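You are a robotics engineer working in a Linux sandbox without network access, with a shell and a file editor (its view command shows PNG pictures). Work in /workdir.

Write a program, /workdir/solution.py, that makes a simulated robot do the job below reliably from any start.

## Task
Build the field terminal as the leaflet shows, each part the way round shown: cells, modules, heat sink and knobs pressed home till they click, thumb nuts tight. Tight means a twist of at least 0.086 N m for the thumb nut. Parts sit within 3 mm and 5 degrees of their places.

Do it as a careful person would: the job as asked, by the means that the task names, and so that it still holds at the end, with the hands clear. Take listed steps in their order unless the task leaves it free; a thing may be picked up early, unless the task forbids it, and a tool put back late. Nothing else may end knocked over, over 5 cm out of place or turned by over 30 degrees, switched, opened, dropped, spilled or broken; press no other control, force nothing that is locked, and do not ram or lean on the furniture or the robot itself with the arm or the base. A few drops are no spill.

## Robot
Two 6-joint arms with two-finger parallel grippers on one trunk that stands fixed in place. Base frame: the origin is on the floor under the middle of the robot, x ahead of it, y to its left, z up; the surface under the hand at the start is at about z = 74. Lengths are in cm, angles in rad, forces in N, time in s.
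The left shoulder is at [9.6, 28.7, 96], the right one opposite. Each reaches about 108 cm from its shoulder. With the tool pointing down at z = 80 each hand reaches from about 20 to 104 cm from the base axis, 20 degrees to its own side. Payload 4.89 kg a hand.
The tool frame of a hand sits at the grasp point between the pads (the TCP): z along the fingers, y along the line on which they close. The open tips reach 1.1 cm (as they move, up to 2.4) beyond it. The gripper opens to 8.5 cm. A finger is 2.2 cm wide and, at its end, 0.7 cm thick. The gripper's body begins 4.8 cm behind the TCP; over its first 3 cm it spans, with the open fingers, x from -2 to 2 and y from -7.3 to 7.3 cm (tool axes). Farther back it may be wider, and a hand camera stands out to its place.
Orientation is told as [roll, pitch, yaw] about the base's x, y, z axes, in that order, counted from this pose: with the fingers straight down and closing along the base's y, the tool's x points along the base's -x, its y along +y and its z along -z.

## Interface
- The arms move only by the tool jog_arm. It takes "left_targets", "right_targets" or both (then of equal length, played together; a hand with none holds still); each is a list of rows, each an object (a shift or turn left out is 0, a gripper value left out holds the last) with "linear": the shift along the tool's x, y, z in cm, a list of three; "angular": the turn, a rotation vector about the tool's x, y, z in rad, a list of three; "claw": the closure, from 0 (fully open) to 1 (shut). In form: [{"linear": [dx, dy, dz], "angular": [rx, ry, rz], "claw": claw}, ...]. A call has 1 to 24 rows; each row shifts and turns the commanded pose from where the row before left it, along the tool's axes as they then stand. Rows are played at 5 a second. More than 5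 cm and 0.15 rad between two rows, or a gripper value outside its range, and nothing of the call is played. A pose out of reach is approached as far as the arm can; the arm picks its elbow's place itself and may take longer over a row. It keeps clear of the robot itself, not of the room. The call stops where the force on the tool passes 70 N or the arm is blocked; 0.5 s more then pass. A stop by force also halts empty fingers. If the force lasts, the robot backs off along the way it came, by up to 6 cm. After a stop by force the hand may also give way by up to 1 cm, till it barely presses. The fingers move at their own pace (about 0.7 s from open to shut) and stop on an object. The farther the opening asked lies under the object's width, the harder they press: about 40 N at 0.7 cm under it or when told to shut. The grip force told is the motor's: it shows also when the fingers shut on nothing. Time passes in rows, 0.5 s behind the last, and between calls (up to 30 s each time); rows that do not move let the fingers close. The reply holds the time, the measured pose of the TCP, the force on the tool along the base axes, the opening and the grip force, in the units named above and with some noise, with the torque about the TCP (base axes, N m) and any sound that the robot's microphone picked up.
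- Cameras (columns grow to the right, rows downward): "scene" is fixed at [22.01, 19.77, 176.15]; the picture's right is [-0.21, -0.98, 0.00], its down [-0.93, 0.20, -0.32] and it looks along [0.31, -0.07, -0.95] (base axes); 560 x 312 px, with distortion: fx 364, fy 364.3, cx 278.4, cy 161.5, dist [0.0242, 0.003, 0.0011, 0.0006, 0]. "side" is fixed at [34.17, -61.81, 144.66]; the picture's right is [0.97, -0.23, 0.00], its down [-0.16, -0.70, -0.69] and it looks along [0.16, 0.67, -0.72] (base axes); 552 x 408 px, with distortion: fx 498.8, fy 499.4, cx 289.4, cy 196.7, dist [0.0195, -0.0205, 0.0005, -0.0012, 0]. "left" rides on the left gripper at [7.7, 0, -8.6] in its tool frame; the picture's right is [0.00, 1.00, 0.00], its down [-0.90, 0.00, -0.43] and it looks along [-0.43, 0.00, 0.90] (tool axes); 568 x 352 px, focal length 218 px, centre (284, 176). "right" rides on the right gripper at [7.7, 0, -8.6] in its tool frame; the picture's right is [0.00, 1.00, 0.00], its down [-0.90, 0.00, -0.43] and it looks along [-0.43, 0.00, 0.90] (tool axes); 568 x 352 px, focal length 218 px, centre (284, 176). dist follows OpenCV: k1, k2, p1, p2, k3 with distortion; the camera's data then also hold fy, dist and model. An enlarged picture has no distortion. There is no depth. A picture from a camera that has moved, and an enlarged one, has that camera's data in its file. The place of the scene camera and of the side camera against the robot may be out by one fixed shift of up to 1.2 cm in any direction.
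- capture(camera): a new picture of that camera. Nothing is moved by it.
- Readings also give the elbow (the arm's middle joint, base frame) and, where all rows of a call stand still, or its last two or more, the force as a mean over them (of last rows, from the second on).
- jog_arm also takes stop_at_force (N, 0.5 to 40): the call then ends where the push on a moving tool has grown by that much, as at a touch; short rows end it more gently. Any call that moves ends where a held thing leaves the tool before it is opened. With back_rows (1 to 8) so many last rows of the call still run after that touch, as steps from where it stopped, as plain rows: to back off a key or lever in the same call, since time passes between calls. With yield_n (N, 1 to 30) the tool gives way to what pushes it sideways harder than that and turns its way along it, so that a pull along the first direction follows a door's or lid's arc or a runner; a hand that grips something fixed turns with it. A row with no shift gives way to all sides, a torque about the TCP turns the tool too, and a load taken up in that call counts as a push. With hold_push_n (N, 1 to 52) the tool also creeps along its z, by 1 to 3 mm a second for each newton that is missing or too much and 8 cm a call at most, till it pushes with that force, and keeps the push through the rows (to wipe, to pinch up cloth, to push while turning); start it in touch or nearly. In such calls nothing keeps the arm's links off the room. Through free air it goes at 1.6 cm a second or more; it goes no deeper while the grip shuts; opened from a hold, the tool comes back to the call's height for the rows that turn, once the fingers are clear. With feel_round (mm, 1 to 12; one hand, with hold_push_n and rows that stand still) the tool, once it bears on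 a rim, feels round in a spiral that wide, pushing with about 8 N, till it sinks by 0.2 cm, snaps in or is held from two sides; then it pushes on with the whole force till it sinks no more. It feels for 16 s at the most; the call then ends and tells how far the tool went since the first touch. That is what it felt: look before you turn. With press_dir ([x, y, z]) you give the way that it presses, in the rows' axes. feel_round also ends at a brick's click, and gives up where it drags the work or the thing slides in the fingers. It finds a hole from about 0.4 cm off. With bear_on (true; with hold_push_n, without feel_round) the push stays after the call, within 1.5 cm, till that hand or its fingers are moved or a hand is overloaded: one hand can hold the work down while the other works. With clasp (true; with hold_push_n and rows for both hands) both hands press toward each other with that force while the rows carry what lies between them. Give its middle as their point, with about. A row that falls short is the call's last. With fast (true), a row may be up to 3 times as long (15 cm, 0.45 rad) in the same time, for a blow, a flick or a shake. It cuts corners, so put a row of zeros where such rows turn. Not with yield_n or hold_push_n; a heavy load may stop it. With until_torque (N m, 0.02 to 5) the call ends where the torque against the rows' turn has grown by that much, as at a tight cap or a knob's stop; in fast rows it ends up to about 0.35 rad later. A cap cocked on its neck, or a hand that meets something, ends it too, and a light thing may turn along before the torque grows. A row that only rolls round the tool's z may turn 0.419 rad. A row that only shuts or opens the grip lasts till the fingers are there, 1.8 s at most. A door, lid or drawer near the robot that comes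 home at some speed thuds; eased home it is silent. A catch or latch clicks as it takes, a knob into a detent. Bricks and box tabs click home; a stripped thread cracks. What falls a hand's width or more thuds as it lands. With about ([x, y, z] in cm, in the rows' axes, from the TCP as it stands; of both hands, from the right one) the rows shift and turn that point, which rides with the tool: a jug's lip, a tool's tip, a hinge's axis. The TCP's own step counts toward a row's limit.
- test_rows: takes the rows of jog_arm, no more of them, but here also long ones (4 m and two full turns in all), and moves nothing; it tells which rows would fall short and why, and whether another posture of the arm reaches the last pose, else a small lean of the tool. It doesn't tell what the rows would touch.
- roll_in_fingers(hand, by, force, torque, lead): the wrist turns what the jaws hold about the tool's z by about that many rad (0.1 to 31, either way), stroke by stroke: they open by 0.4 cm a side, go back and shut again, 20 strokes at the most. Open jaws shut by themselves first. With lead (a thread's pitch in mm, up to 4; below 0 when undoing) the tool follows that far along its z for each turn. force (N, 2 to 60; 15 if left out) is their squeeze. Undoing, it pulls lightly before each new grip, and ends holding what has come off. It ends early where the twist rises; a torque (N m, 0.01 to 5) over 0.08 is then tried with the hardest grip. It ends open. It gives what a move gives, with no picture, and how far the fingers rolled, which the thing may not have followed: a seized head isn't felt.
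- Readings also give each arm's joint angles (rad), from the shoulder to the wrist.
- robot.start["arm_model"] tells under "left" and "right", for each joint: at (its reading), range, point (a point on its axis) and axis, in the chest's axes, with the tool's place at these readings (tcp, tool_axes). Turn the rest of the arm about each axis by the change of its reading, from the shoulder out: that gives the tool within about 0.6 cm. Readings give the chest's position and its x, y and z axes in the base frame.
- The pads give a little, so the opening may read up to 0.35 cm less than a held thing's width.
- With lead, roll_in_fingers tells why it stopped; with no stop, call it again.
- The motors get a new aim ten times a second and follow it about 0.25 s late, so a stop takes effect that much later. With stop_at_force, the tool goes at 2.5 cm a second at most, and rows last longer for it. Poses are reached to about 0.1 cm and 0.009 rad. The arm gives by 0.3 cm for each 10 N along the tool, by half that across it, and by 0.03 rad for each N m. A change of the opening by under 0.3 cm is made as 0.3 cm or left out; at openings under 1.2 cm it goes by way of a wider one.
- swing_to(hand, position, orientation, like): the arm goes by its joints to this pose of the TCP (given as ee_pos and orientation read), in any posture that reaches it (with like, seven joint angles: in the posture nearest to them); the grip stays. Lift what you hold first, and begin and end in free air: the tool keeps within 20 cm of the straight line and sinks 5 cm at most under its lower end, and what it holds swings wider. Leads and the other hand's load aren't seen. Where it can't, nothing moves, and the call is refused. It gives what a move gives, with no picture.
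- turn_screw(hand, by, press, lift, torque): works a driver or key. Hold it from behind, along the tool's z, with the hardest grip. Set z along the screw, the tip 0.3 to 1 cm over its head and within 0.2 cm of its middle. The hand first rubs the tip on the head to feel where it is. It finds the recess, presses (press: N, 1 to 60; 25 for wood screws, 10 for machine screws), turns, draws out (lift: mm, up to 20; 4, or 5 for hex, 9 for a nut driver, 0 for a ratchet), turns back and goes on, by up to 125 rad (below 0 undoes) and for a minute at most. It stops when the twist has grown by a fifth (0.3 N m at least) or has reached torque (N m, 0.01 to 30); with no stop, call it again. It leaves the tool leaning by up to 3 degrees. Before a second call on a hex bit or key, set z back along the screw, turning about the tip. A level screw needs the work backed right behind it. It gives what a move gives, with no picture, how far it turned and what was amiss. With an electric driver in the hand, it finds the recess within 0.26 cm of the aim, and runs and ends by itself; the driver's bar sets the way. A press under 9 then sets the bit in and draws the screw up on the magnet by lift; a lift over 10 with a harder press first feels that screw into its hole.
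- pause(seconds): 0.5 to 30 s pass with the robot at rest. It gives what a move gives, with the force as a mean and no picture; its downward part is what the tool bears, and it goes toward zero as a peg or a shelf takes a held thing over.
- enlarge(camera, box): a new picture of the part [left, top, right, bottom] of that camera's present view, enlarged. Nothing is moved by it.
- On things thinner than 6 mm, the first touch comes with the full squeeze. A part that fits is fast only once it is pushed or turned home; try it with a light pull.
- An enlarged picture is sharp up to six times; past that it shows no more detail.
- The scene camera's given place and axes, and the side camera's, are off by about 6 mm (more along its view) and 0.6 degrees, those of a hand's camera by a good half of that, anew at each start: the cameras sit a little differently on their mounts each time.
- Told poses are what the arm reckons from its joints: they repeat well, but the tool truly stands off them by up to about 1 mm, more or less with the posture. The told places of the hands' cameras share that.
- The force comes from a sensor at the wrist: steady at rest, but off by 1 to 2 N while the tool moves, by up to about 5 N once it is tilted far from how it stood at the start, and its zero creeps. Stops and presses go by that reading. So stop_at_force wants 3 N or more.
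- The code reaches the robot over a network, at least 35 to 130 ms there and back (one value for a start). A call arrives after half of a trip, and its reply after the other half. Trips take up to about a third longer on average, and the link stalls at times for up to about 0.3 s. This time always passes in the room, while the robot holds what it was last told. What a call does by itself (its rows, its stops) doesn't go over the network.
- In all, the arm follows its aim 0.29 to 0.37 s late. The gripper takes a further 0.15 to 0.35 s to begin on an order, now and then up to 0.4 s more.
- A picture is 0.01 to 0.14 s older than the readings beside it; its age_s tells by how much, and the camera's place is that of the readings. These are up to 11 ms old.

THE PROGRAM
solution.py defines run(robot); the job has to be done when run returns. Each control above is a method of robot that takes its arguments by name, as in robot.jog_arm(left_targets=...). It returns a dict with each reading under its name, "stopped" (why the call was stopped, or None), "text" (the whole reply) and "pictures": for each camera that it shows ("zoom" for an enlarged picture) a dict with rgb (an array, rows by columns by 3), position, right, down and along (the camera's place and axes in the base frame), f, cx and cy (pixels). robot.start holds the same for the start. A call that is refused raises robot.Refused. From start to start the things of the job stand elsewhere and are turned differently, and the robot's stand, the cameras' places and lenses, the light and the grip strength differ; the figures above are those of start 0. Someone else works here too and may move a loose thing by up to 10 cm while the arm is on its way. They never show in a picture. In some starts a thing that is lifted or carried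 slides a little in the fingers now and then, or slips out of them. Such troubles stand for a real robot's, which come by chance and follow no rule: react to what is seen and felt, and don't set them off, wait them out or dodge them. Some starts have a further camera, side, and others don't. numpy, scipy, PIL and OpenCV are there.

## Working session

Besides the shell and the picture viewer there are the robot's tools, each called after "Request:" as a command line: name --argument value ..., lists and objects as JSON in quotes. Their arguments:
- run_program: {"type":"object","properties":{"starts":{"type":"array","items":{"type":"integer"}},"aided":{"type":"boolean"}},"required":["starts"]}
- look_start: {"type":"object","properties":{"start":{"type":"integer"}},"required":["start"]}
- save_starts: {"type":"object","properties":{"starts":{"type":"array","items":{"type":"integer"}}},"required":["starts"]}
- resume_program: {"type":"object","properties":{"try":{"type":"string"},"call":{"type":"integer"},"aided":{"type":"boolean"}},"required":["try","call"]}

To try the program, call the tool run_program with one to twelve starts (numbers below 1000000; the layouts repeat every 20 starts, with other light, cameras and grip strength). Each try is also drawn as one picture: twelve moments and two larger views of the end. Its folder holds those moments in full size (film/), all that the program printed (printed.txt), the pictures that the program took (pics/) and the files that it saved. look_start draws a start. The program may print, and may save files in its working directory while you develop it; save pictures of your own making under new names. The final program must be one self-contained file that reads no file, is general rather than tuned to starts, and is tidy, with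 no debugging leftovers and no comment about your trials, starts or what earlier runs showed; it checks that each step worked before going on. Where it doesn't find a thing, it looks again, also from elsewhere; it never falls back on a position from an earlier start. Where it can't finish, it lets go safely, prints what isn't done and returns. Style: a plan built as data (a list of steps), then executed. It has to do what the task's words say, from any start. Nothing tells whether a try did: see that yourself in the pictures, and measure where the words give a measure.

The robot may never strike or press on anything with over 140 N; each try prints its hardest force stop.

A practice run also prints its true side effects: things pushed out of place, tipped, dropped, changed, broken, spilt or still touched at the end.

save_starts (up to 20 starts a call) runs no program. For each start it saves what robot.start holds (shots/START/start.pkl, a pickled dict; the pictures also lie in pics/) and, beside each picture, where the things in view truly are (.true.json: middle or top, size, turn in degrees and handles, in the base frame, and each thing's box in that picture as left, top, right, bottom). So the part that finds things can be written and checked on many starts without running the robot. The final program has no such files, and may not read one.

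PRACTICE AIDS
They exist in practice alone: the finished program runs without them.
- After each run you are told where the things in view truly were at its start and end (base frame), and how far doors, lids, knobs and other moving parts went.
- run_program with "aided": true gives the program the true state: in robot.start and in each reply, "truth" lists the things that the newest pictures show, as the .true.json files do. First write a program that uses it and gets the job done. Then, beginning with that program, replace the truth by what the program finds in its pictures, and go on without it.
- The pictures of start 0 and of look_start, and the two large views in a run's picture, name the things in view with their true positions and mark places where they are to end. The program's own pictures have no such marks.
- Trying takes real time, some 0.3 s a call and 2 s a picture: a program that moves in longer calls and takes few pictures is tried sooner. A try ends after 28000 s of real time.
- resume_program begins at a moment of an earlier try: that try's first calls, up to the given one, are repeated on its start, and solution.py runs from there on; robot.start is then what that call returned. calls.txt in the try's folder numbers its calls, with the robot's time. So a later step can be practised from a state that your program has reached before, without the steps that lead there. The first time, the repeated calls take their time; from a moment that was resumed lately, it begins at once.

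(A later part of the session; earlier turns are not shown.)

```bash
        gaps = [self.skyline.gap(points)]
        gaps += [box_gap(points, spot.pose, spot.kind.look.bounds) + 0.5 for spot in self.loose() if spot is not ignore]
        if self.case is not None:
            gaps.append(box_gap(points, self.case, CASE.look.bounds * (1, 1, 1.1)) + 0.5)
        return float((np.min(gaps, axis=0) - balls[:, 3]).min())

    def route(self, hand, goal):
        """Waypoints to the goal: as low and as direct as the things in between allow."""
        start, routes = hand.aim, []
        ends = min(self.clearance([pose], hand.opening, hand.load) for pose in (start, goal))
        for rise, out, back in sorted(product((0, 4, 9, 15, 22), (0, 6, 13), (0, 6, 13)), key=sum):
            height = min(start[2, 3], goal[2, 3]) + rise
            first, last = (raised(pose, max(height - pose[2, 3], 0)) for pose in (start, goal))
            points = [first, shift(x=-out) @ first, shift(x=-back) @ last, last, goal]
            points = [b for a, b in zip([start] + points, points) if not np.allclose(a, b)] or [goal]
            poses = [pose for a, b in zip([start] + points, points) for pose in hand.line(a, b, 2.0)]
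            if all(hand.reaches(pose) for pose in points[:-1]):
                gap = self.clearance(poses, hand.opening, hand.load)
                if gap > min(2.0, ends - 0.1):
                    return points
                routes.append((gap, points))
        return max(routes, key=lambda route: route[0], default=(0, [goal]))[1]

    def bare(self, points):
        """Whether the survey showed nothing but the bench at these points."""
        votes = np.zeros(len(points))
        for view in self.views:
            pixels = view.project(points)
            red, yellow, light = lookup(balanced(view), pixels).T
            votes += view.shown(pixels) * np.where((np.hypot(red, yellow) < 0.035) & (light > 5.9), 1, -1)
        return votes > 0

    def open_place(self, kind, near):
        """A point of the bench, close to the given one, with room for this part and the hand."""
        x, y = np.meshgrid(np.arange(34, 76, 1.5), np.arange(-40, 41, 1.5))
        points = np.c_[x.ravel(), y.ravel(), np.full(x.size, TABLE)]
        things = [(self.case, CASE)] + [(spot.pose, spot.kind) for spot in self.loose()]
        room = np.min([box_gap(points, pose, other.look.bounds) for pose, other in things], axis=0) - kind.look.radius
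        room = np.minimum(room, self.skyline.gap(points) - 7)
        around = spread_places((0, 0), kind.look.radius + 2, 0.7, [0])
        order = np.argsort(np.linalg.norm(points[:, :2] - near[:2], axis=1) - 15 * np.minimum(room, 4))
        return next((points[i] for i in order if self.bare(points[i] + around).all()), points[order[0]])
E
cat > dev/p8_job.py <<'E'
# ----------------------------------------------------------------------------
# The work
# ----------------------------------------------------------------------------

STATIONS = [(38, -28), (58, -28), (78, -28), (78, 5), (58, 5), (38, 5), (38, 38), (58, 38), (78, 38)]
CARRY = TABLE + 7.0
COARSE, FINE = ((0.6, 0.4), (0.25, 0.15, 0.1, 0.06)), ((0.3, 0.2), (0.15, 0.1, 0.06))
TIGHT = 0.15


def freedom(kind, slide, sink, tilt, spin):
    """How far a part's pose may be off, without the turns that leave its look the same."""
    return slide, slide, sink, 0 if kind is CELL else tilt, tilt, spin if kind.period else 0


class Job:
    def __init__(self, robot):
        self.robot, self.bench = robot, Bench()
        self.hands = self.left, self.right = Hand(robot, 'left'), Hand(robot, 'right')
        self.hand = self.right

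    # Getting about

    def go(self, goal, opening=None):
        self.hand.move(*self.bench.route(self.hand, goal), opening=opening)

    def use(self, hand):
        if hand is not self.hand:
            self.go(self.hand.rest)
            self.hand = hand

    def lift(self):
        """Straight up, till the fingers and their load are above the case."""
        hand = self.hand
        lowest = apply(hand.aim, (0, 0, 2.6))[2]
        if hand.load:
            lowest = min(lowest, hand.load.kind.corners(hand.aim @ hand.load.pose)[:, 2].min())
        if lowest < CARRY:
            hand.move(raised(hand.aim, CARRY - lowest), stride=2.0)

    # Looking

    def prepare(self):
        self.left.move(self.left.rest)
        stations = self.photograph()
        sightings = CASE.sightings(stations)
        if not sightings:
            raise Trouble('the case is not to be seen')
        self.bench.case = sightings[0].pose
        for hand in (self.left, self.right):
            self.use(hand)
            self.calibrate()
        for view in chain(*stations):
            view.pose = view.told @ view.hand.mount
        self.bench.take_stock(stations)
        self.note_stock()

    def note_stock(self):
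        for kind in GRIPS: note(kind.name, [(round(float(s.score), 2), *s.pose[:2, 3].round(1).tolist()) for s in self.bench.candidates(kind)[:self.bench.wanted.count(kind) + 1]])

    def photograph(self):
        """Three neighbouring views of each part of the bench."""
        stations = []
        for x, y in STATIONS:
            self.use(self.left if y > 20 else self.right)
            views = []
            for dx, dy in ((0, 0), (-4, 2), (-2, -3.4)):
                self.go(camera_at(min(x, 69) + dx, y + dy, TABLE + 42, 0, 0.06 - np.arctan2(max(x - 69, 0), 42)))
                views.append(self.hand.look_at_box(114, 0, 454, 211))
                views[-1].hand = self.hand
            stations.append(views)
        return stations

    def calibrate(self):
        """Finds how the hand's camera sits on its mount, from views all round the case."""
        hand, bench = self.hand, self.bench
        for _ in range(3):
            views = []
            middle = bench.case[:3, 3] + (0, 0, 2)
            for yaw, pitch in ((-2.36, 0), (-0.79, 0), (-0.79, -0.45), (0.79, -0.45), (0.79, 0), (2.36, 0)):
                yaw, slant = yaw + hand.wrist_middle(middle), 0.15 - pitch
                sight = np.array([np.cos(yaw) * np.sin(slant), np.sin(yaw) * np.sin(slant), -np.cos(slant)])
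                self.go(camera_at(*(middle - 23 * sight), yaw, pitch))
                views.append(hand.look(CASE.corners(bench.case, 0.5), 0))
            x = start = np.r_[np.zeros(6), bench.case[:2, 3], heading(bench.case)]
            spread = np.array([0.5] * 3 + [0.01] * 3 + [2, 2, 0.2])
            for reaches in ((1.2, 0.8, 0.5), (0.3, 0.2, 0.1, 0.06)):
                for view in views:
                    view.pose = view.told @ twist(x[:6])
                groups = [Edges(view, CASE.solids, on_table(*x[6:]), 0.3) for view in views]
                x, share = solve(groups, lambda x, view: inv(view.told @ twist(x[:6])) @ on_table(*x[6:]),
                                 x, start, spread, reaches)
            note('calibrated', hand.side, x, share)
            if share > 0.72:
                hand.mount, bench.case = twist(x[:6]), on_table(*x[6:])
                return
            self.search_case()
        raise Trouble(f'the {hand.side} camera could not be set by the case')

    def search_case(self):
        """Looks for the case round the place where it stood."""
        bench = self.bench
        self.go(camera_at(*(bench.case[:3, 3] + (-6, 0, 30))))
        places = spread_places(bench.case[:2, 3], 12, 0.75, np.arange(0, TURN, 0.08))
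        score, place = Look(bench.built, 0.2).search(self.hand.look(), places, 0.0, 0.75, 0.08)
        note('searched case', score, place)
        bench.case = on_table(*place)

    def case_view(self):
        hand = self.hand
        view = hand.look(CASE.corners(self.bench.case), 0)
        if hand.load:
            view.clutter.append((hand.load.kind.solids, hand.pose @ hand.load.pose))
        return view

    def measure_case(self, views, around=()):
        """Updates the case's pose. False if the views don't show it where it was."""
        bench = self.bench
        level = on_table(*bench.case[:2, 3], heading(bench.case))
        pose, share = fit(views, bench.built, level, (1, 1, 0.15, 0.003, 0.003, 0.1), ((1.0, 0.6),) + FINE, 0.2, around)
        note('  case', six(inv(bench.case) @ pose), share)
        if share > 0.55:
            bench.case = pose
        return share > 0.55

    # Picking a part up

    def grasp_for(self, spot, barred):
        """The hand and grip that take this part best; a grip fit for the case is preferred."""
        fitting, others = GRIPS[spot.kind]
        choices = []
        for hand, upright, lean in product(self.hands, fitting + others, (0, -0.25, 0.25, -0.5, 0.5)):
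            grip = replace(upright, lean=lean)
            tool = spot.pose @ grip.pose()
            if grip in barred or hand.sign * tool[1, 3] < -14 or not hand.reaches(raised(tool, 8)):
                continue
            gap = self.bench.clearance([raised(tool, z) for z in (0, 2, 5, 8)], grip.width + 1.4, ignore=spot)
            merit = min(gap, 1.2) + 0.03 * min(gap, 5) + 0.9 * (grip in fitting) - 0.3 * abs(lean)
            merit += 0.02 * hand.wrist_spare(tool) + 0.003 * hand.sign * tool[1, 3] + 0.04 * (hand is self.hand)
            choices.append((merit - 0.3 * (hand.wrist_spare(tool) < 0.25), hand, grip, gap))
        if not choices:
            raise Trouble(f'the {spot.kind.name} is out of reach')
        note('  grasp', *[(c[1].side, round(c[2].turn, 2), c[2].lean, round(c[3], 1)) for c in [max(choices, key=lambda c: c[0])]])
        return max(choices, key=lambda choice: choice[0])[1:3]

    def lookout(self, tool, opening):
        """A pose over the given one from which the camera looks down on the part."""
        poses = [raised(tool @ shift(x=-aside), rise) for aside in (6, 3, 0) for rise in (9, 12, 15)]
        poses = [pose for pose in poses if self.hand.reaches(pose)] or [raised(tool, 8)]
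        return max(poses, key=lambda pose: min(self.bench.clearance([pose], opening), 1.5))

    def confirm(self, spot):
        """Looks closely at the part or, failing that, at its like nearby. Returns the spot and the view."""
        hand, kind = self.hand, spot.kind
        nearby = [seen for seen in kind.sightings([[hand.look()]], self.bench.hidden)
                  if seen.score > 0.55 and np.linalg.norm((seen.pose - spot.pose)[:2, 3]) < 14]
        nearby.sort(key=lambda seen: 0.3 * (np.linalg.norm((seen.pose - spot.pose)[:2, 3]) > 3) - seen.score)
        note('  nearby', [(round(float(s.score), 2), *s.pose[:2, 3].round(1).tolist()) for s in nearby[:4]])
        for seen in nearby[:3] + [spot]:
            view = hand.look(kind.corners(seen.pose, 1.2))
            guess = seen.pose
            if kind.period:
                guess = guess @ turn(z=kind.period * round(wrap(heading(spot.pose) - heading(guess)) / kind.period))
            else:
                guess = shift(*guess[:3, 3])
            guesses = [guess] + ([guess @ shift(y=2.24) @ turn(z=np.pi)] if kind is RADIO else [])
            fits = [fit([view], kind.solids, g, freedom(kind, 1, 0, 0, 0.2), COARSE, 0.1) for g in guesses]
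            pose, share = max(fits, key=lambda result: result[1])
            note('  close look', six(inv(spot.pose) @ pose), [round(f[1], 2) for f in fits])
            if share > 0.68:
                return Spot(kind, pose, 2.0), view
        return None, None

    def pick(self, kind):
        """Takes a part of this kind from the bench and lifts it."""
        bench, barred, surveys = self.bench, [], 0
        for _ in range(14):
            if not bench.candidates(kind):
                if surveys == 2:
                    break
                surveys += 1
                bench.take_stock(self.photograph())
                self.note_stock()
                continue
            expected = bench.candidates(kind)[0]
            hand, grip = self.grasp_for(expected, barred)
            self.use(hand)
            opening = min(grip.width + 1.4, FULL_OPEN)
            self.go(self.lookout(expected.pose @ grip.pose(), opening), opening)
            spot, view = self.confirm(expected)
            bench.spots.remove(expected)
            if spot is None:
                continue
            bench.forget(kind, spot.pose)
            bench.spots.append(spot)
            off = inv(expected.pose) @ spot.pose
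            if np.linalg.norm(off[:2, 3]) > 1.0 or abs(heading(off)) > 0.2:
                barred = []
            elif self.grasp(spot, grip, view, barred):
                bench.spots.remove(spot)
                return self.lift()
        raise Trouble(f'no {kind.name} could be picked up')

    def grasp(self, spot, grip, first_view, barred):
        hand, kind = self.hand, spot.kind
        tool = spot.pose @ grip.pose()
        self.go(raised(tool, 7))
        if not (hand.feel(raised(tool, 1.5), rest=2) and hand.feel(raised(tool, (hand.aim - hand.pose)[2, 3]), rest=2)):
            note('  touched on the way down', (hand.pose - tool)[:3, 3])
            barred += [replace(grip, turn=other.turn) for other in chain(*GRIPS[kind]) if abs(wrap(other.turn - grip.turn)) < 0.6]
            self.lift()
            return False
        view = hand.look(kind.corners(spot.pose, 0.5))
        there = fit([view], kind.solids, spot.pose, freedom(kind, 0.3, 0, 0, 0.05), FINE[1:], 0.1)[1]
        pose, share = fit([first_view, view], kind.solids, spot.pose, freedom(kind, 1, 0.15, 0, 0.2), FINE[1:], 0.1)
        note('  at grasp', six(inv(spot.pose) @ pose), share, there, 'tool', (hand.pose - tool)[:3, 3])
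        if there > 0.5:
            hand.fingers(max(grip.width - 1.0, 0.0))
            hand.load = Load(kind, grip, inv(hand.pose) @ pose, pose)
            note('  shut', hand.opening, hand.squeeze, hand.force)
            if self.holding() and self.measure_load(settling=True):
                return True
            hand.fingers(min(grip.width + 1.4, FULL_OPEN))
            hand.load = None
        self.lift()
        return False

    def holding(self):
        hand = self.hand
        return hand.load is not None and hand.squeeze > 8 and -0.4 < hand.opening - hand.load.grip.width < 0.3

    def measure_load(self, settling=False, margin=0.5):
        """Updates the pose of the part between the fingers. Returns the view, or None if it doesn't show the part."""
        hand = self.hand
        load, kind = hand.load, hand.load.kind
        pose, around = hand.pose @ load.pose, [(self.bench.built, self.bench.case)]
        view = hand.look(kind.corners(pose, margin))
        steady = fit([view], kind.solids, pose, freedom(kind, 0.3, 0.01, 0.003, 0.05), FINE, 0.08, around)
        slid = fit([view], kind.solids, pose, freedom(kind, 0.5, 0.4, 0.1, 0.05), COARSE, 0.08, around)
        note('  load', six(inv(pose) @ steady[0]), steady[1], six(inv(pose) @ slid[0]), slid[1])
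        pose, share = slid if slid[1] > steady[1] + 0.12 and not settling else steady
        if share < 0.5:
            return None
        load.pose = inv(hand.pose) @ pose
        return view

    def put_down(self):
        """Sets the part down where there is room, turned so that it is easy to take again."""
        hand, bench = self.hand, self.bench
        load, kind = hand.load, hand.load.kind
        self.lift()
        if kind is PLATE:
            pose = load.origin
        else:
            place = bench.open_place(kind, hand.pose[:3, 3])
            poses = [on_table(*place[:2], heading(hand.pose @ load.pose) + k * TURN / 8) for k in (0, 1, -1, 2, -2, 3, -3, 4)]
            poses = [pose for pose in poses if hand.reaches(pose @ inv(load.pose))] or poses
            pose = max(poses, key=lambda pose: min(bench.clearance([pose @ inv(load.pose)], load.grip.width + 1.4), 2))
        tool = pose @ inv(load.pose)
        self.go(raised(tool, CARRY - pose[2, 3]))
        hand.feel(raised(tool, 1.0)) and hand.feel(raised(tool, -0.5), 5, 0.15)
        hand.fingers(min(load.grip.width + 1.4, FULL_OPEN))
        bench.spots.append(Spot(kind, pose, 2.0))
        hand.load = None
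        self.lift()

    def fetch(self, kind):
        """Picks the part up in a grip with which it can be fitted."""
        for _ in range(3):
            self.pick(kind)
            if self.hand.load.grip in GRIPS[kind][0]:
                return
            self.put_down()
        raise Trouble(f'the {kind.name} could not be gripped well')

    # Fitting a part

    def seat_for(self, step):
        """The part's pose in the case, turned about its own axis as suits the hand."""
        hand, bench, load = self.hand, self.bench, self.hand.load
        base = shift(*step.seat) @ shift(z=0.91) @ turn(x=step.roll) @ shift(z=-0.91)
        own = 0.0 if step.kind.period else heading(DOWN @ load.pose)
        seats = [base @ turn(z=own + angle) for angle in step.turns]

        def merit(seat):
            tool = bench.case @ seat @ inv(load.pose)
            gap = bench.clearance([raised(tool, 6)], hand.opening)
            return min(gap, 1.5) + min(hand.wrist_spare(tool), 0.4) * 5 + 0.1 * hand.wrist_spare(tool)

        return max(seats, key=merit)

    def pin_offset(self, step, views):
        """How far the pin that takes the part stands from where the case's pose puts it."""
        hand, bench = self.hand, self.bench
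        solids = pin(*step.seat[:2], step.pin, step.seat[2] + 0.1, step.seat[2] + step.entry)
        around = [(PLATE.solids, bench.case @ shift(z=RIM + 0.05))]
        views[-1].clutter.append((step.kind.solids, hand.pose @ hand.load.pose))
        pose, share = fit(views, solids, bench.case, (0.1, 0.1, 0.05, 0, 0, 0), ((0.15, 0.1), (0.08, 0.05)), 0.05, around)
        note('  pin', six(inv(bench.case) @ pose), share)
        return pose @ inv(bench.case) if share > 0.5 else np.eye(4)

    def align(self, target, height):
        """Brings the part to this height over its target. The joints stick a little, so the hand
        comes in the same way each time and corrects its aim by what it missed the time before."""
        hand, load = self.hand, self.hand.load
        goal = raised(target, height)
        aim = goal @ inv(load.pose)
        side = 0.35 * unit(np.cross((0, 0, 1), aim[:3, 3] - hand.base))
        for gain in (1.0, 0.8, 0.7, 0.7, 0.7):
            above = raised(aim, 0.6)
            aside = shift(*side) @ above @ turn(0.015, 0.015, 0.015)
            if not hand.play(hand.line(hand.aim, aside, 1.0) + [aside, above, above, raised(aim, 0.3), aim], rest=2):
                raise Trouble(f'the {hand.side} arm was stopped: {hand.stopped}')
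            pose = hand.pose @ load.pose
            miss = np.abs(load.kind.corners(pose) - load.kind.corners(goal))[:, :2]
            note('  align', (pose - goal)[:3, 3], rotvec(pose @ inv(goal)))
            if np.linalg.norm(miss, axis=1).max() < 0.03 + 0.002 * load.kind.look.radius:
                break
            aim = aim @ load.pose @ twist(gain * np.r_[(inv(pose) @ goal)[:3, 3], rotvec(inv(pose) @ goal)]) @ inv(load.pose)

    def push(self, force):
        hand = self.hand
        hand.play([], rest=6, hold_push_n=force, press_dir=(-hand.aim[2, :3]).round(4).tolist())

    def insert(self, step):
        """Lowers the part into its guides, and presses it home if it is one that clicks."""
        hand, bench, load = self.hand, self.bench, self.hand.load
        for _ in range(3):
            seat = self.seat_for(step)
            tool = bench.case @ seat @ inv(load.pose)
            self.go(self.lookout(raised(tool, CARRY - TABLE - step.seat[2] - 9), hand.opening))
            overview = self.case_view()
            if self.measure_case([overview]):
                break
            self.search_case()
        else:
            raise Trouble('the case is not to be seen')
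        pin_view = step.pin and hand.look(step.kind.corners(bench.case @ seat, 0.3))
        self.go(raised(bench.case @ seat @ inv(load.pose), CARRY - TABLE - step.seat[2]))
        for dx, dy in [(0, 0), (0, 0)] + [(r * np.cos(a), r * np.sin(a)) for r in (0.08, 0.17) for a in np.arange(6) * 2.1 + 6 * r]:
            if not hand.feel(raised(bench.case @ seat @ inv(load.pose), step.entry + 1.6), rest=2):
                raise Trouble(f'something is in the way of the {step.name}')
            view = self.holding() and self.measure_load(margin=1.3 if step.pin else 0.5)
            if not view:
                raise Trouble(f'the {step.name} is not in the fingers as it should be')
            if not self.measure_case([self.case_view()] + ([overview] if overview else [])):
                raise Trouble('the case is not where it was')
            target = shift(dx, dy) @ bench.case @ seat
            if step.pin:
                target = self.pin_offset(step, [pin_view, view] if overview else [view]) @ target
            overview = None

            def height():
                return (hand.pose @ load.pose - target)[2, 3]

            self.align(target, step.entry + 0.3)
            hand.sounds.clear()
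            hand.feel(raised(hand.aim, -step.entry - 0.6), 5, 0.12)
            note('  touch', (hand.pose @ load.pose - target)[:3, 3], hand.force)
            if height() > step.inside or step.finish == 'lay':
                self.push(8)
                note('  push', (hand.pose @ load.pose - target)[:3, 3], hand.force)
            if height() < step.inside and step.finish != 'click':
                return
            for force in (15, 25, 35, 45) if height() < step.inside else ():
                if not hand.sounds:
                    self.push(force)
                    note('  push', force, (hand.pose @ load.pose - target)[:3, 3], hand.force)
            if any('snap' in sound or 'click' in sound for sound in hand.sounds):
                return
            hand.move(raised(hand.aim, step.entry + 1.0 - height()), stride=0.5, rest=0)
        raise Trouble(f'the {step.name} does not go in')

    def screw_down(self, step):
        """Runs the nut down its stud and makes sure that it stands up to the twist."""
        hand, bench, load = self.hand, self.bench, self.hand.load
        for _ in range(7):
            hand.read(self.robot.roll_in_fingers(hand=hand.side, by=25, force=15, torque=TIGHT, lead=0.8))
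            hand.aim, reason = hand.pose, hand.stopped
            if hand.opening < 1.0:
                hand.load = None
                raise Trouble(f'the {step.name} came off its stud')
            guess = shift(*(hand.pose @ load.pose)[:3, 3])
            pose, share = fit([hand.look(NUT.corners(guess, 1.0))], NUT.solids, guess, (0.5, 0.5, 0.1, 0, 0, 0),
                              COARSE, 0.08, [(bench.built, bench.case)])
            note('  rolled', reason, six(inv(guess) @ pose), share, 'height', pose[2, 3] - TABLE, guess[2, 3] - TABLE, rotvec(hand.pose @ DOWN @ turn(z=-heading(hand.pose @ DOWN))))
            pose = pose if share > 0.5 else guess
            hand.move(tool_at(*pose[:2, 3], pose[2, 3] + load.grip.pose()[2, 3], hand.yaw_of(hand.pose)), stride=0.5)
            load.pose = inv(hand.pose) @ pose
            if reason and self.resists():
                return
        raise Trouble(f'the {step.name} does not come tight')

    def resists(self):
        hand = self.hand
        if hand.yaw_of(hand.aim) - hand.wrist_middle(hand.aim[:3, 3]) < -2.4:
            hand.move(hand.aim @ turn(z=-1.0))
        hand.fingers(0.0)
        before = heading(hand.pose)
        stopped = not hand.play([hand.aim @ turn(z=0.03 * k) for k in range(1, 17)], rest=0, until_torque=TIGHT)
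        note('  twist', stopped, wrap(before - heading(hand.pose)), hand.opening)
        hand.fingers(hand.load.grip.width + 0.8)
        return stopped

    def release(self, step):
        hand = self.hand
        hand.fingers(hand.load.grip.width + (0.8 if step.pin else 0.4))
        hand.load = None
        hand.move(hand.aim @ shift(z=-2.5), stride=0.7, rest=0)
        self.lift()

    def inspect(self, step):
        """Checks by sight that the part sits in its place."""
        hand, bench, kind = self.hand, self.bench, step.kind
        seat = shift(*step.seat)
        self.go(self.lookout(raised(hand.aim, -9), hand.opening))
        self.measure_case([self.case_view()], [(kind.solids, bench.case @ seat)])
        view = hand.look(kind.corners(bench.case @ seat, 0.8))
        pose, share = fit([view], kind.solids, bench.case @ seat, freedom(kind, 0.3, 0.1, 0.05, 0.05), FINE, 0.08,
                          [(bench.built, bench.case)])
        off = inv(bench.case @ seat) @ pose
        note('  seated', six(off), share)
        if share < 0.5 or np.linalg.norm(off[:3, 3]) > 0.3 or np.linalg.norm(rotvec(off)) > 0.08:
            raise Trouble(f'the {step.name} is not seen in its place')

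    def do(self, step):
        for attempt in range(4):
            try:
                note('=====', step.name)
                self.fetch(step.kind)
                self.insert(step)
                if step.finish == 'screw':
                    self.screw_down(step)
                self.release(step)
                self.inspect(step)
                self.bench.built += [solid.moved(shift(*step.seat)) for solid in step.kind.solids]
                self.bench.wanted.remove(step.kind)
                return
            except Trouble as trouble:
                note('TROUBLE', str(trouble))
                self.let_go()
                if attempt == 3 or 'not seen in' in str(trouble):
                    raise

    def let_go(self):
        """Puts down whatever is held and takes the hand up."""
        if self.holding():
            self.put_down()
        else:
            self.hand.load = None
            self.lift()


def run(robot):
    job, left_over = Job(robot), list(PLAN)
    try:
        job.prepare()
        for step in PLAN:
            job.do(step)
            left_over.remove(step)
    except Trouble as trouble:
        print(f'Stopped: {trouble}.')
    job.go(job.hand.rest)
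    print('Not done: ' + ', '.join(step.name for step in left_over) if left_over else 'The terminal is built.')
E
sed -i 's/^from dataclasses import dataclass, replace/from dataclasses import dataclass, replace\nfrom itertools import chain, product/' dev/p1_geom.py
python3 - <<'E'
s=open('/workdir/dev/x_rec.py').read()
s=s.replace("            for line in r['text']","            if r['stopped'] and not any(w in r['stopped'] for w in ('as far along','twist at the')): note('   STOP', r['stopped'][:200])\n            for line in r['text']")
open('/workdir/dev/x_rec.py','w').write(s)
E
dev/build.sh dev/p[1-8]_*.py dev/x_rec.py; python3 -m pyflakes solution.py 2>&1 | head
cat > /tmp/t.py <<'E'
import sys,time; sys.path.insert(0,'/workdir/dev')
from lib import *
for f in sorted(glob.glob('/workdir/dev/p[5-8]_*.py')): exec(compile(open(f).read(),f,'exec'))
note=print
s,L=log('010_start6')
class R: start=s
for i in (8,15):
    D=pickle.load(open(f'/workdir/runs/014_start{i}/data.pkl','rb')); V=[unpack(d) for d in D.values()]; V=[V[k:k+3] for k in range(0,27,3)]
    j=Job(R); t=time.time(); j.bench.case=CASE.sightings(V)[0].pose; j.bench.take_stock(V); print(time.time()-t); j.note_stock()
    for st in PLAN[:4]+PLAN[-1:]:
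        t=time.time(); sp=j.bench.candidates(st.kind)[0]; h,g=j.grasp_for(sp,[]); j.hand=h; P=j.lookout(sp.pose@g.pose(),4); r=j.bench.route(h,P); print([p[:3,3].round().tolist() for p in r],j.bench.open_place(st.kind,P[:3,3]),round(time.time()-t,1))
E
python3 /tmp/t.py
```

```text
python3.13: No module named pyflakes
13.470574378967285
radio module [(0.75, 88.3, -30.9), (0.69, 44.0, 7.1)]
processor module [(0.94, 63.5, -41.0), (0.69, 64.5, -51.7)]
cell [(0.95, 78.0, -31.3), (0.94, 42.9, -33.6)]
speaker [(0.9, 67.0, -33.3), (0.64, 56.8, -51.5)]
heat sink [(0.95, 42.5, -21.6), (0.45, 53.3, -57.0)]
display [(0.78, 63.2, -22.0), (0.7, 52.5, 30.1)]
keyboard [(0.81, 44.0, -9.4), (0.51, 42.0, 10.7)]
face plate [(0.84, 71.0, 15.2), (0.48, 78.9, 9.1)]
knob [(0.84, 75.5, -13.8), (0.84, 72.3, -22.7), (0.65, 27.2, 30.4)]
thumb nut [(0.98, 60.3, 27.5), (0.98, 52.9, 18.3), (0.97, 79.1, 0.4), (0.93, 44.2, 9.6), (0.87, 59.5, 28.8)]
  grasp ('right', 0.0, -0.5, 1.0)
[[89.0, -26.0, 92.0]] [ 53.5 -25.   74. ] 0.0
  grasp ('right', 3.14, 0, 3.2)
[[68.0, -37.0, 88.0]] [ 53.5 -23.5  74. ] 0.0
  grasp ('right', 3.14, 0, 2.7)
[[83.0, -28.0, 86.0]] [ 53.5 -19.   74. ] 0.0
  grasp ('right', 3.14, 0, 2.7)
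[[83.0, -28.0, 86.0]] [ 53.5 -19.   74. ] 0.0
  grasp ('left', 5.24, 0, 5.3)
[[63.0, 22.0, 86.0]] [56.5 23.  74. ] 0.1
14.8507559299469
radio module [(0.84, 73.2, -39.3), (0.69, 54.8, 13.2)]
processor module [(0.95, 79.1, -30.6), (0.69, 69.6, -50.8)]
cell [(0.95, 64.7, -19.6), (0.94, 82.7, 0.9)]
speaker [(0.91, 86.2, -29.6), (0.69, 62.7, -52.4)]
heat sink [(0.84, 88.9, -34.7), (0.61, 103.9, -5.5)]
display [(0.94, 78.4, -18.8), (0.46, 67.3, -8.4)]
keyboard [(0.89, 52.5, -2.1), (0.48, 57.1, -56.0)]
face plate [(0.89, 66.3, 15.3), (0.36, 73.0, 16.7)]
knob [(0.9, 76.0, 26.5), (0.89, 82.5, 26.8), (0.55, 103.8, 10.8)]
thumb nut [(0.98, 79.5, 11.4), (0.97, 53.7, 14.7), (0.96, 89.5, 19.4), (0.95, 66.2, 28.6), (0.02, 72.5, -40.5)]
  grasp ('right', 3.14, -0.25, 1.6)
[[78.0, -43.0, 90.0]] [ 64. -40.  74.] 0.0
  grasp ('right', 3.14, 0, 2.2)
[[85.0, -32.0, 85.0]] [ 64. -40.  74.] 0.0
  grasp ('right', 0.0, 0, 6.8)
[[69.0, -24.0, 86.0]] [ 55. -22.  74.] 0.1
  grasp ('right', 0.0, 0, 6.8)
[[69.0, -24.0, 86.0]] [ 55. -22.  74.] 0.1
  grasp ('left', 0.0, 0, 3.8)
[[86.0, 11.0, 86.0]] [ 70.  -14.5  74. ] 0.1
```

```bash
cd /workdir && ls dev && wc -l dev/*.py solution.py && cat dev/build.sh && cat dev/p6_plan.py dev/p7_bench.py
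```

```text
base.py
build.sh
lib.py
old_param_models.py
p1_geom.py
p2_models.py
p3_see.py
p4_find.py
p4_room.py
p5_hand.py
p6_plan.py
p7_bench.py
p8_job.py
sheet.py
tri.py
x_collect.py
x_collect2.py
x_collect3.py
x_land.py
x_mech.py
x_rec.py
x_torque.py
    37 dev/base.py
    60 dev/lib.py
    80 dev/old_param_models.py
   186 dev/p1_geom.py
   119 dev/p2_models.py
   160 dev/p3_see.py
   178 dev/p4_find.py
    79 dev/p4_room.py
   137 dev/p5_hand.py
    65 dev/p6_plan.py
    96 dev/p7_bench.py
   464 dev/p8_job.py
    16 dev/sheet.py
    34 dev/tri.py
    22 dev/x_collect.py
    22 dev/x_collect2.py
    13 dev/x_collect3.py
    26 dev/x_land.py
   127 dev/x_mech.py
    30 dev/x_rec.py
    16 dev/x_torque.py
  1534 solution.py
  3501 total
#!/bin/bash
# usage: build.sh file... : joins the parts into solution.py
cd /workdir; : > solution.py
for f in "$@"; do cat $f >> solution.py; printf '\n\n' >> solution.py; done
python3 -c "import ast;ast.parse(open('solution.py').read())"
# ----------------------------------------------------------------------------
# The plan
# ----------------------------------------------------------------------------

@dataclass(frozen=True)
class Grip:
    """A way to hold a part: the tool's turn about the part's z, the part's width between the pads,
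    the height of the fingertips over its underside, and the tool's lean about the closing line."""
    turn: float
    width: float
    tip: float
    offset: float = 0.0
    lean: float = 0.0

    def pose(self):
        corner = shift(x=-0.7 * np.sign(self.lean), z=self.tip + 1.1 * abs(np.sin(self.lean)))
        return shift(y=self.offset) @ turn(z=self.turn) @ corner @ turn(y=self.lean) @ shift(z=tip_reach(self.width)) @ DOWN


def grips(first, count, width, tip, offset=0.0):
    return [Grip(first + k * TURN / count, width, tip, offset) for k in range(count)]


# For each kind: the grips with which it can be fitted, and further ones that only serve to move it.
GRIPS = {RADIO: (grips(TURN / 4, 2, 2.4, 0.17), grips(0, 2, 3.2, 0.17)),
         PROCESSOR: (grips(0, 2, 3.2, 0.17), grips(TURN / 4, 2, 4.2, 0.17)),
         CELL: (grips(0, 2, 1.82, 0.62), grips(TURN / 4, 2, 6.5, 0.4)),
         SPEAKER: (grips(0, 24, 2.6, 0.68), []),
         SINK: (grips(0, 4, 2.6, 0.45), []),
         DISPLAY: (grips(0, 2, 5.4, 0.2), []),
         KEYBOARD: (grips(0, 2, 5.4, 0.2), []),
         PLATE: (grips(0, 2, 3.7, 0.3, offset=0.085), []),
         KNOB: (grips(0, 24, 1.8, 0.4), []),
         NUT: (grips(0, 24, 1.57, 0.33), [])}


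@dataclass(frozen=True)
class Step:
    """One part to fit. Its underside ends at `seat` in the case's frame, and meets its guides `entry` above
    that; `inside` above the seat it is surely in them. It is then laid down, clicked home or screwed tight."""
    name: str
    kind: Kind
    seat: tuple
    entry: float
    inside: float
    finish: str
    turns: tuple = (0.0,)
    roll: float = 0.0
    pin: float = 0.0


ANY_TURN = tuple(np.arange(12) * TURN / 12)
PLAN = [Step('radio module', RADIO, (2.8, 4.8, FLOOR), 0.37, 0.3, 'click'),
        Step('processor module', PROCESSOR, (-2.3, 4.8, FLOOR), 0.37, 0.3, 'click'),
        Step('front cell', CELL, (0, -6.2, 0.66), 1.27, 0.75, 'click', roll=-0.3),
        Step('back cell', CELL, (0, -3.1, 0.66), 1.27, 0.75, 'click', roll=-0.2),
        Step('speaker', SPEAKER, (0, 0.3, FLOOR), 0.5, 0.2, 'lay', (TURN / 4, -TURN / 4)),
        Step('heat sink', SINK, (-1.99, 4.8, FLOOR + 0.74), 0.28, 0.24, 'click', tuple(np.arange(4) * TURN / 4)),
        Step('display', DISPLAY, (0, 4.1, 2.65), 0.5, 0.18, 'lay', (0, TURN / 2)),
        Step('keyboard', KEYBOARD, (0, -4.1, 2.65), 0.5, 0.18, 'lay'),
        Step('face plate', PLATE, (0, 0, RIM + 0.05), 1.6, 0.18, 'lay')]
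PLAN += [Step(f'knob {n}', KNOB, (x, y, 4.25), SHAFT_TOP - 4.25, 0.45, 'click', ANY_TURN, pin=0.6)
         for n, (x, y) in enumerate(SHAFTS, 1)]
PLAN += [Step(f'thumb nut {n}', NUT, (x, y, 4.2), STUD_TOP - 4.2, 0.6, 'screw', ANY_TURN, pin=0.5)
         for n, (x, y) in enumerate(STUDS, 1)]
# ----------------------------------------------------------------------------
# What is known of the bench, and free ways across it
# ----------------------------------------------------------------------------

@dataclass(eq=False)
class Load:
    """A part between the fingers, and its pose in the tool frame."""
    kind: Kind
    grip: Grip
    pose: np.ndarray
    origin: np.ndarray


class Bench:
    def __init__(self):
        self.case, self.built = None, list(CASE.solids)
        self.wanted = [step.kind for step in PLAN]
        self.spots, self.views = [], []
        self.skyline = Skyline(np.zeros((0, 3)))

    def candidates(self, kind):
        return sorted((spot for spot in self.spots if spot.kind is kind), key=lambda spot: -spot.score)

    def loose(self):
        """The spots that most likely hold the parts still to be fitted."""
        return [spot for kind in set(self.wanted) for spot in self.candidates(kind)[:self.wanted.count(kind)]]

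    def forget(self, kind, pose, reach=2.0):
        self.spots = [s for s in self.spots if s.kind is not kind or np.linalg.norm((s.pose - pose)[:2, 3]) > reach]

    def hidden(self, view, point):
        """Whether the case or something tall stands between the camera and this point."""
        ray = point + np.arange(0, 26, 0.4)[:, None] * unit(view.pose[:3, 3] - point)
        return self.skyline.gap(ray).min() < 0.2 or box_gap(ray, self.case, CASE.look.bounds * (1, 1, 0.7)).min() == 0

    def take_stock(self, stations):
        """Finds the tall things and the loose parts in the views of a survey."""
        self.views = [views[0] for views in stations]
        tall = np.vstack([tall_points(views) for views in stations])
        self.skyline = Skyline(tall[(box_gap(tall, self.case, CASE.look.bounds) > 2) & (tall[:, 2] > TABLE + 3.2)])
        seen = [spot for kind in GRIPS if kind in self.wanted for spot in kind.sightings(stations, self.hidden)]
        seen = [spot for spot in seen if spot.score > 0.45]
        self.spots = []
        for spot in seen:
            rivals = [other.score for other in seen if other.kind is not spot.kind
                      and box_gap(spot.pose[:3, 3], other.pose, other.kind.look.bounds) < 0.3 + other.kind.lift]
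            self.spots.append(replace(spot, score=spot.score - 2 * max([spot.score] + rivals) + 2 * spot.score))

    def clearance(self, poses, opening, load=None, ignore=None):
        """The least gap between the hand, at these poses, and the things on the bench."""
        balls = hand_balls(opening)
        if load:
            balls = np.vstack([balls, np.c_[load.kind.corners(load.pose), np.zeros(8)]])
        points = np.array([apply(pose, balls[:, :3]) for pose in poses])
        gaps = [self.skyline.gap(points)]
        gaps += [box_gap(points, spot.pose, spot.kind.look.bounds) + 0.5 for spot in self.loose() if spot is not ignore]
        if self.case is not None:
            gaps.append(box_gap(points, self.case, CASE.look.bounds * (1, 1, 1.1)) + 0.5)
        return float((np.min(gaps, axis=0) - balls[:, 3]).min())

    def route(self, hand, goal):
        """Waypoints to the goal: as low and as direct as the things in between allow."""
        start, routes = hand.aim, []
        ends = min(self.clearance([pose], hand.opening, hand.load) for pose in (start, goal))
        for rise, out, back in sorted(product((0, 4, 9, 15, 22), (0, 6, 13), (0, 6, 13)), key=sum):
            height = min(start[2, 3], goal[2, 3]) + rise
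            first, last = (raised(pose, max(height - pose[2, 3], 0)) for pose in (start, goal))
            points = [first, shift(x=-out) @ first, shift(x=-back) @ last, last, goal]
            points = [b for a, b in zip([start] + points, points) if not np.allclose(a, b)] or [goal]
            poses = [pose for a, b in zip([start] + points, points) for pose in hand.line(a, b, 2.0)]
            if all(hand.reaches(pose) for pose in points[:-1]):
                gap = self.clearance(poses, hand.opening, hand.load)
                if gap > min(2.0, ends - 0.1):
                    return points
                routes.append((gap, points))
        return max(routes, key=lambda route: route[0], default=(0, [goal]))[1]

    def bare(self, points):
        """Whether the survey showed nothing but the bench at these points."""
        votes = np.zeros(len(points))
        for view in self.views:
            pixels = view.project(points)
            red, yellow, light = lookup(balanced(view), pixels).T
            votes += view.shown(pixels) * np.where((np.hypot(red, yellow) < 0.035) & (light > 5.9), 1, -1)
        return votes > 0

    def open_place(self, kind, near):
        """A point of the bench, close to the given one, with room for this part and the hand."""
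        x, y = np.meshgrid(np.arange(34, 76, 1.5), np.arange(-40, 41, 1.5))
        points = np.c_[x.ravel(), y.ravel(), np.full(x.size, TABLE)]
        things = [(self.case, CASE)] + [(spot.pose, spot.kind) for spot in self.loose()]
        room = np.min([box_gap(points, pose, other.look.bounds) for pose, other in things], axis=0) - kind.look.radius
        room = np.minimum(room, self.skyline.gap(points) - 7)
        around = spread_places((0, 0), kind.look.radius + 2, 0.7, [0])
        order = np.argsort(np.linalg.norm(points[:, :2] - near[:2], axis=1) - 15 * np.minimum(room, 4))
        return next((points[i] for i in order if self.bare(points[i] + around).all()), points[order[0]])
```

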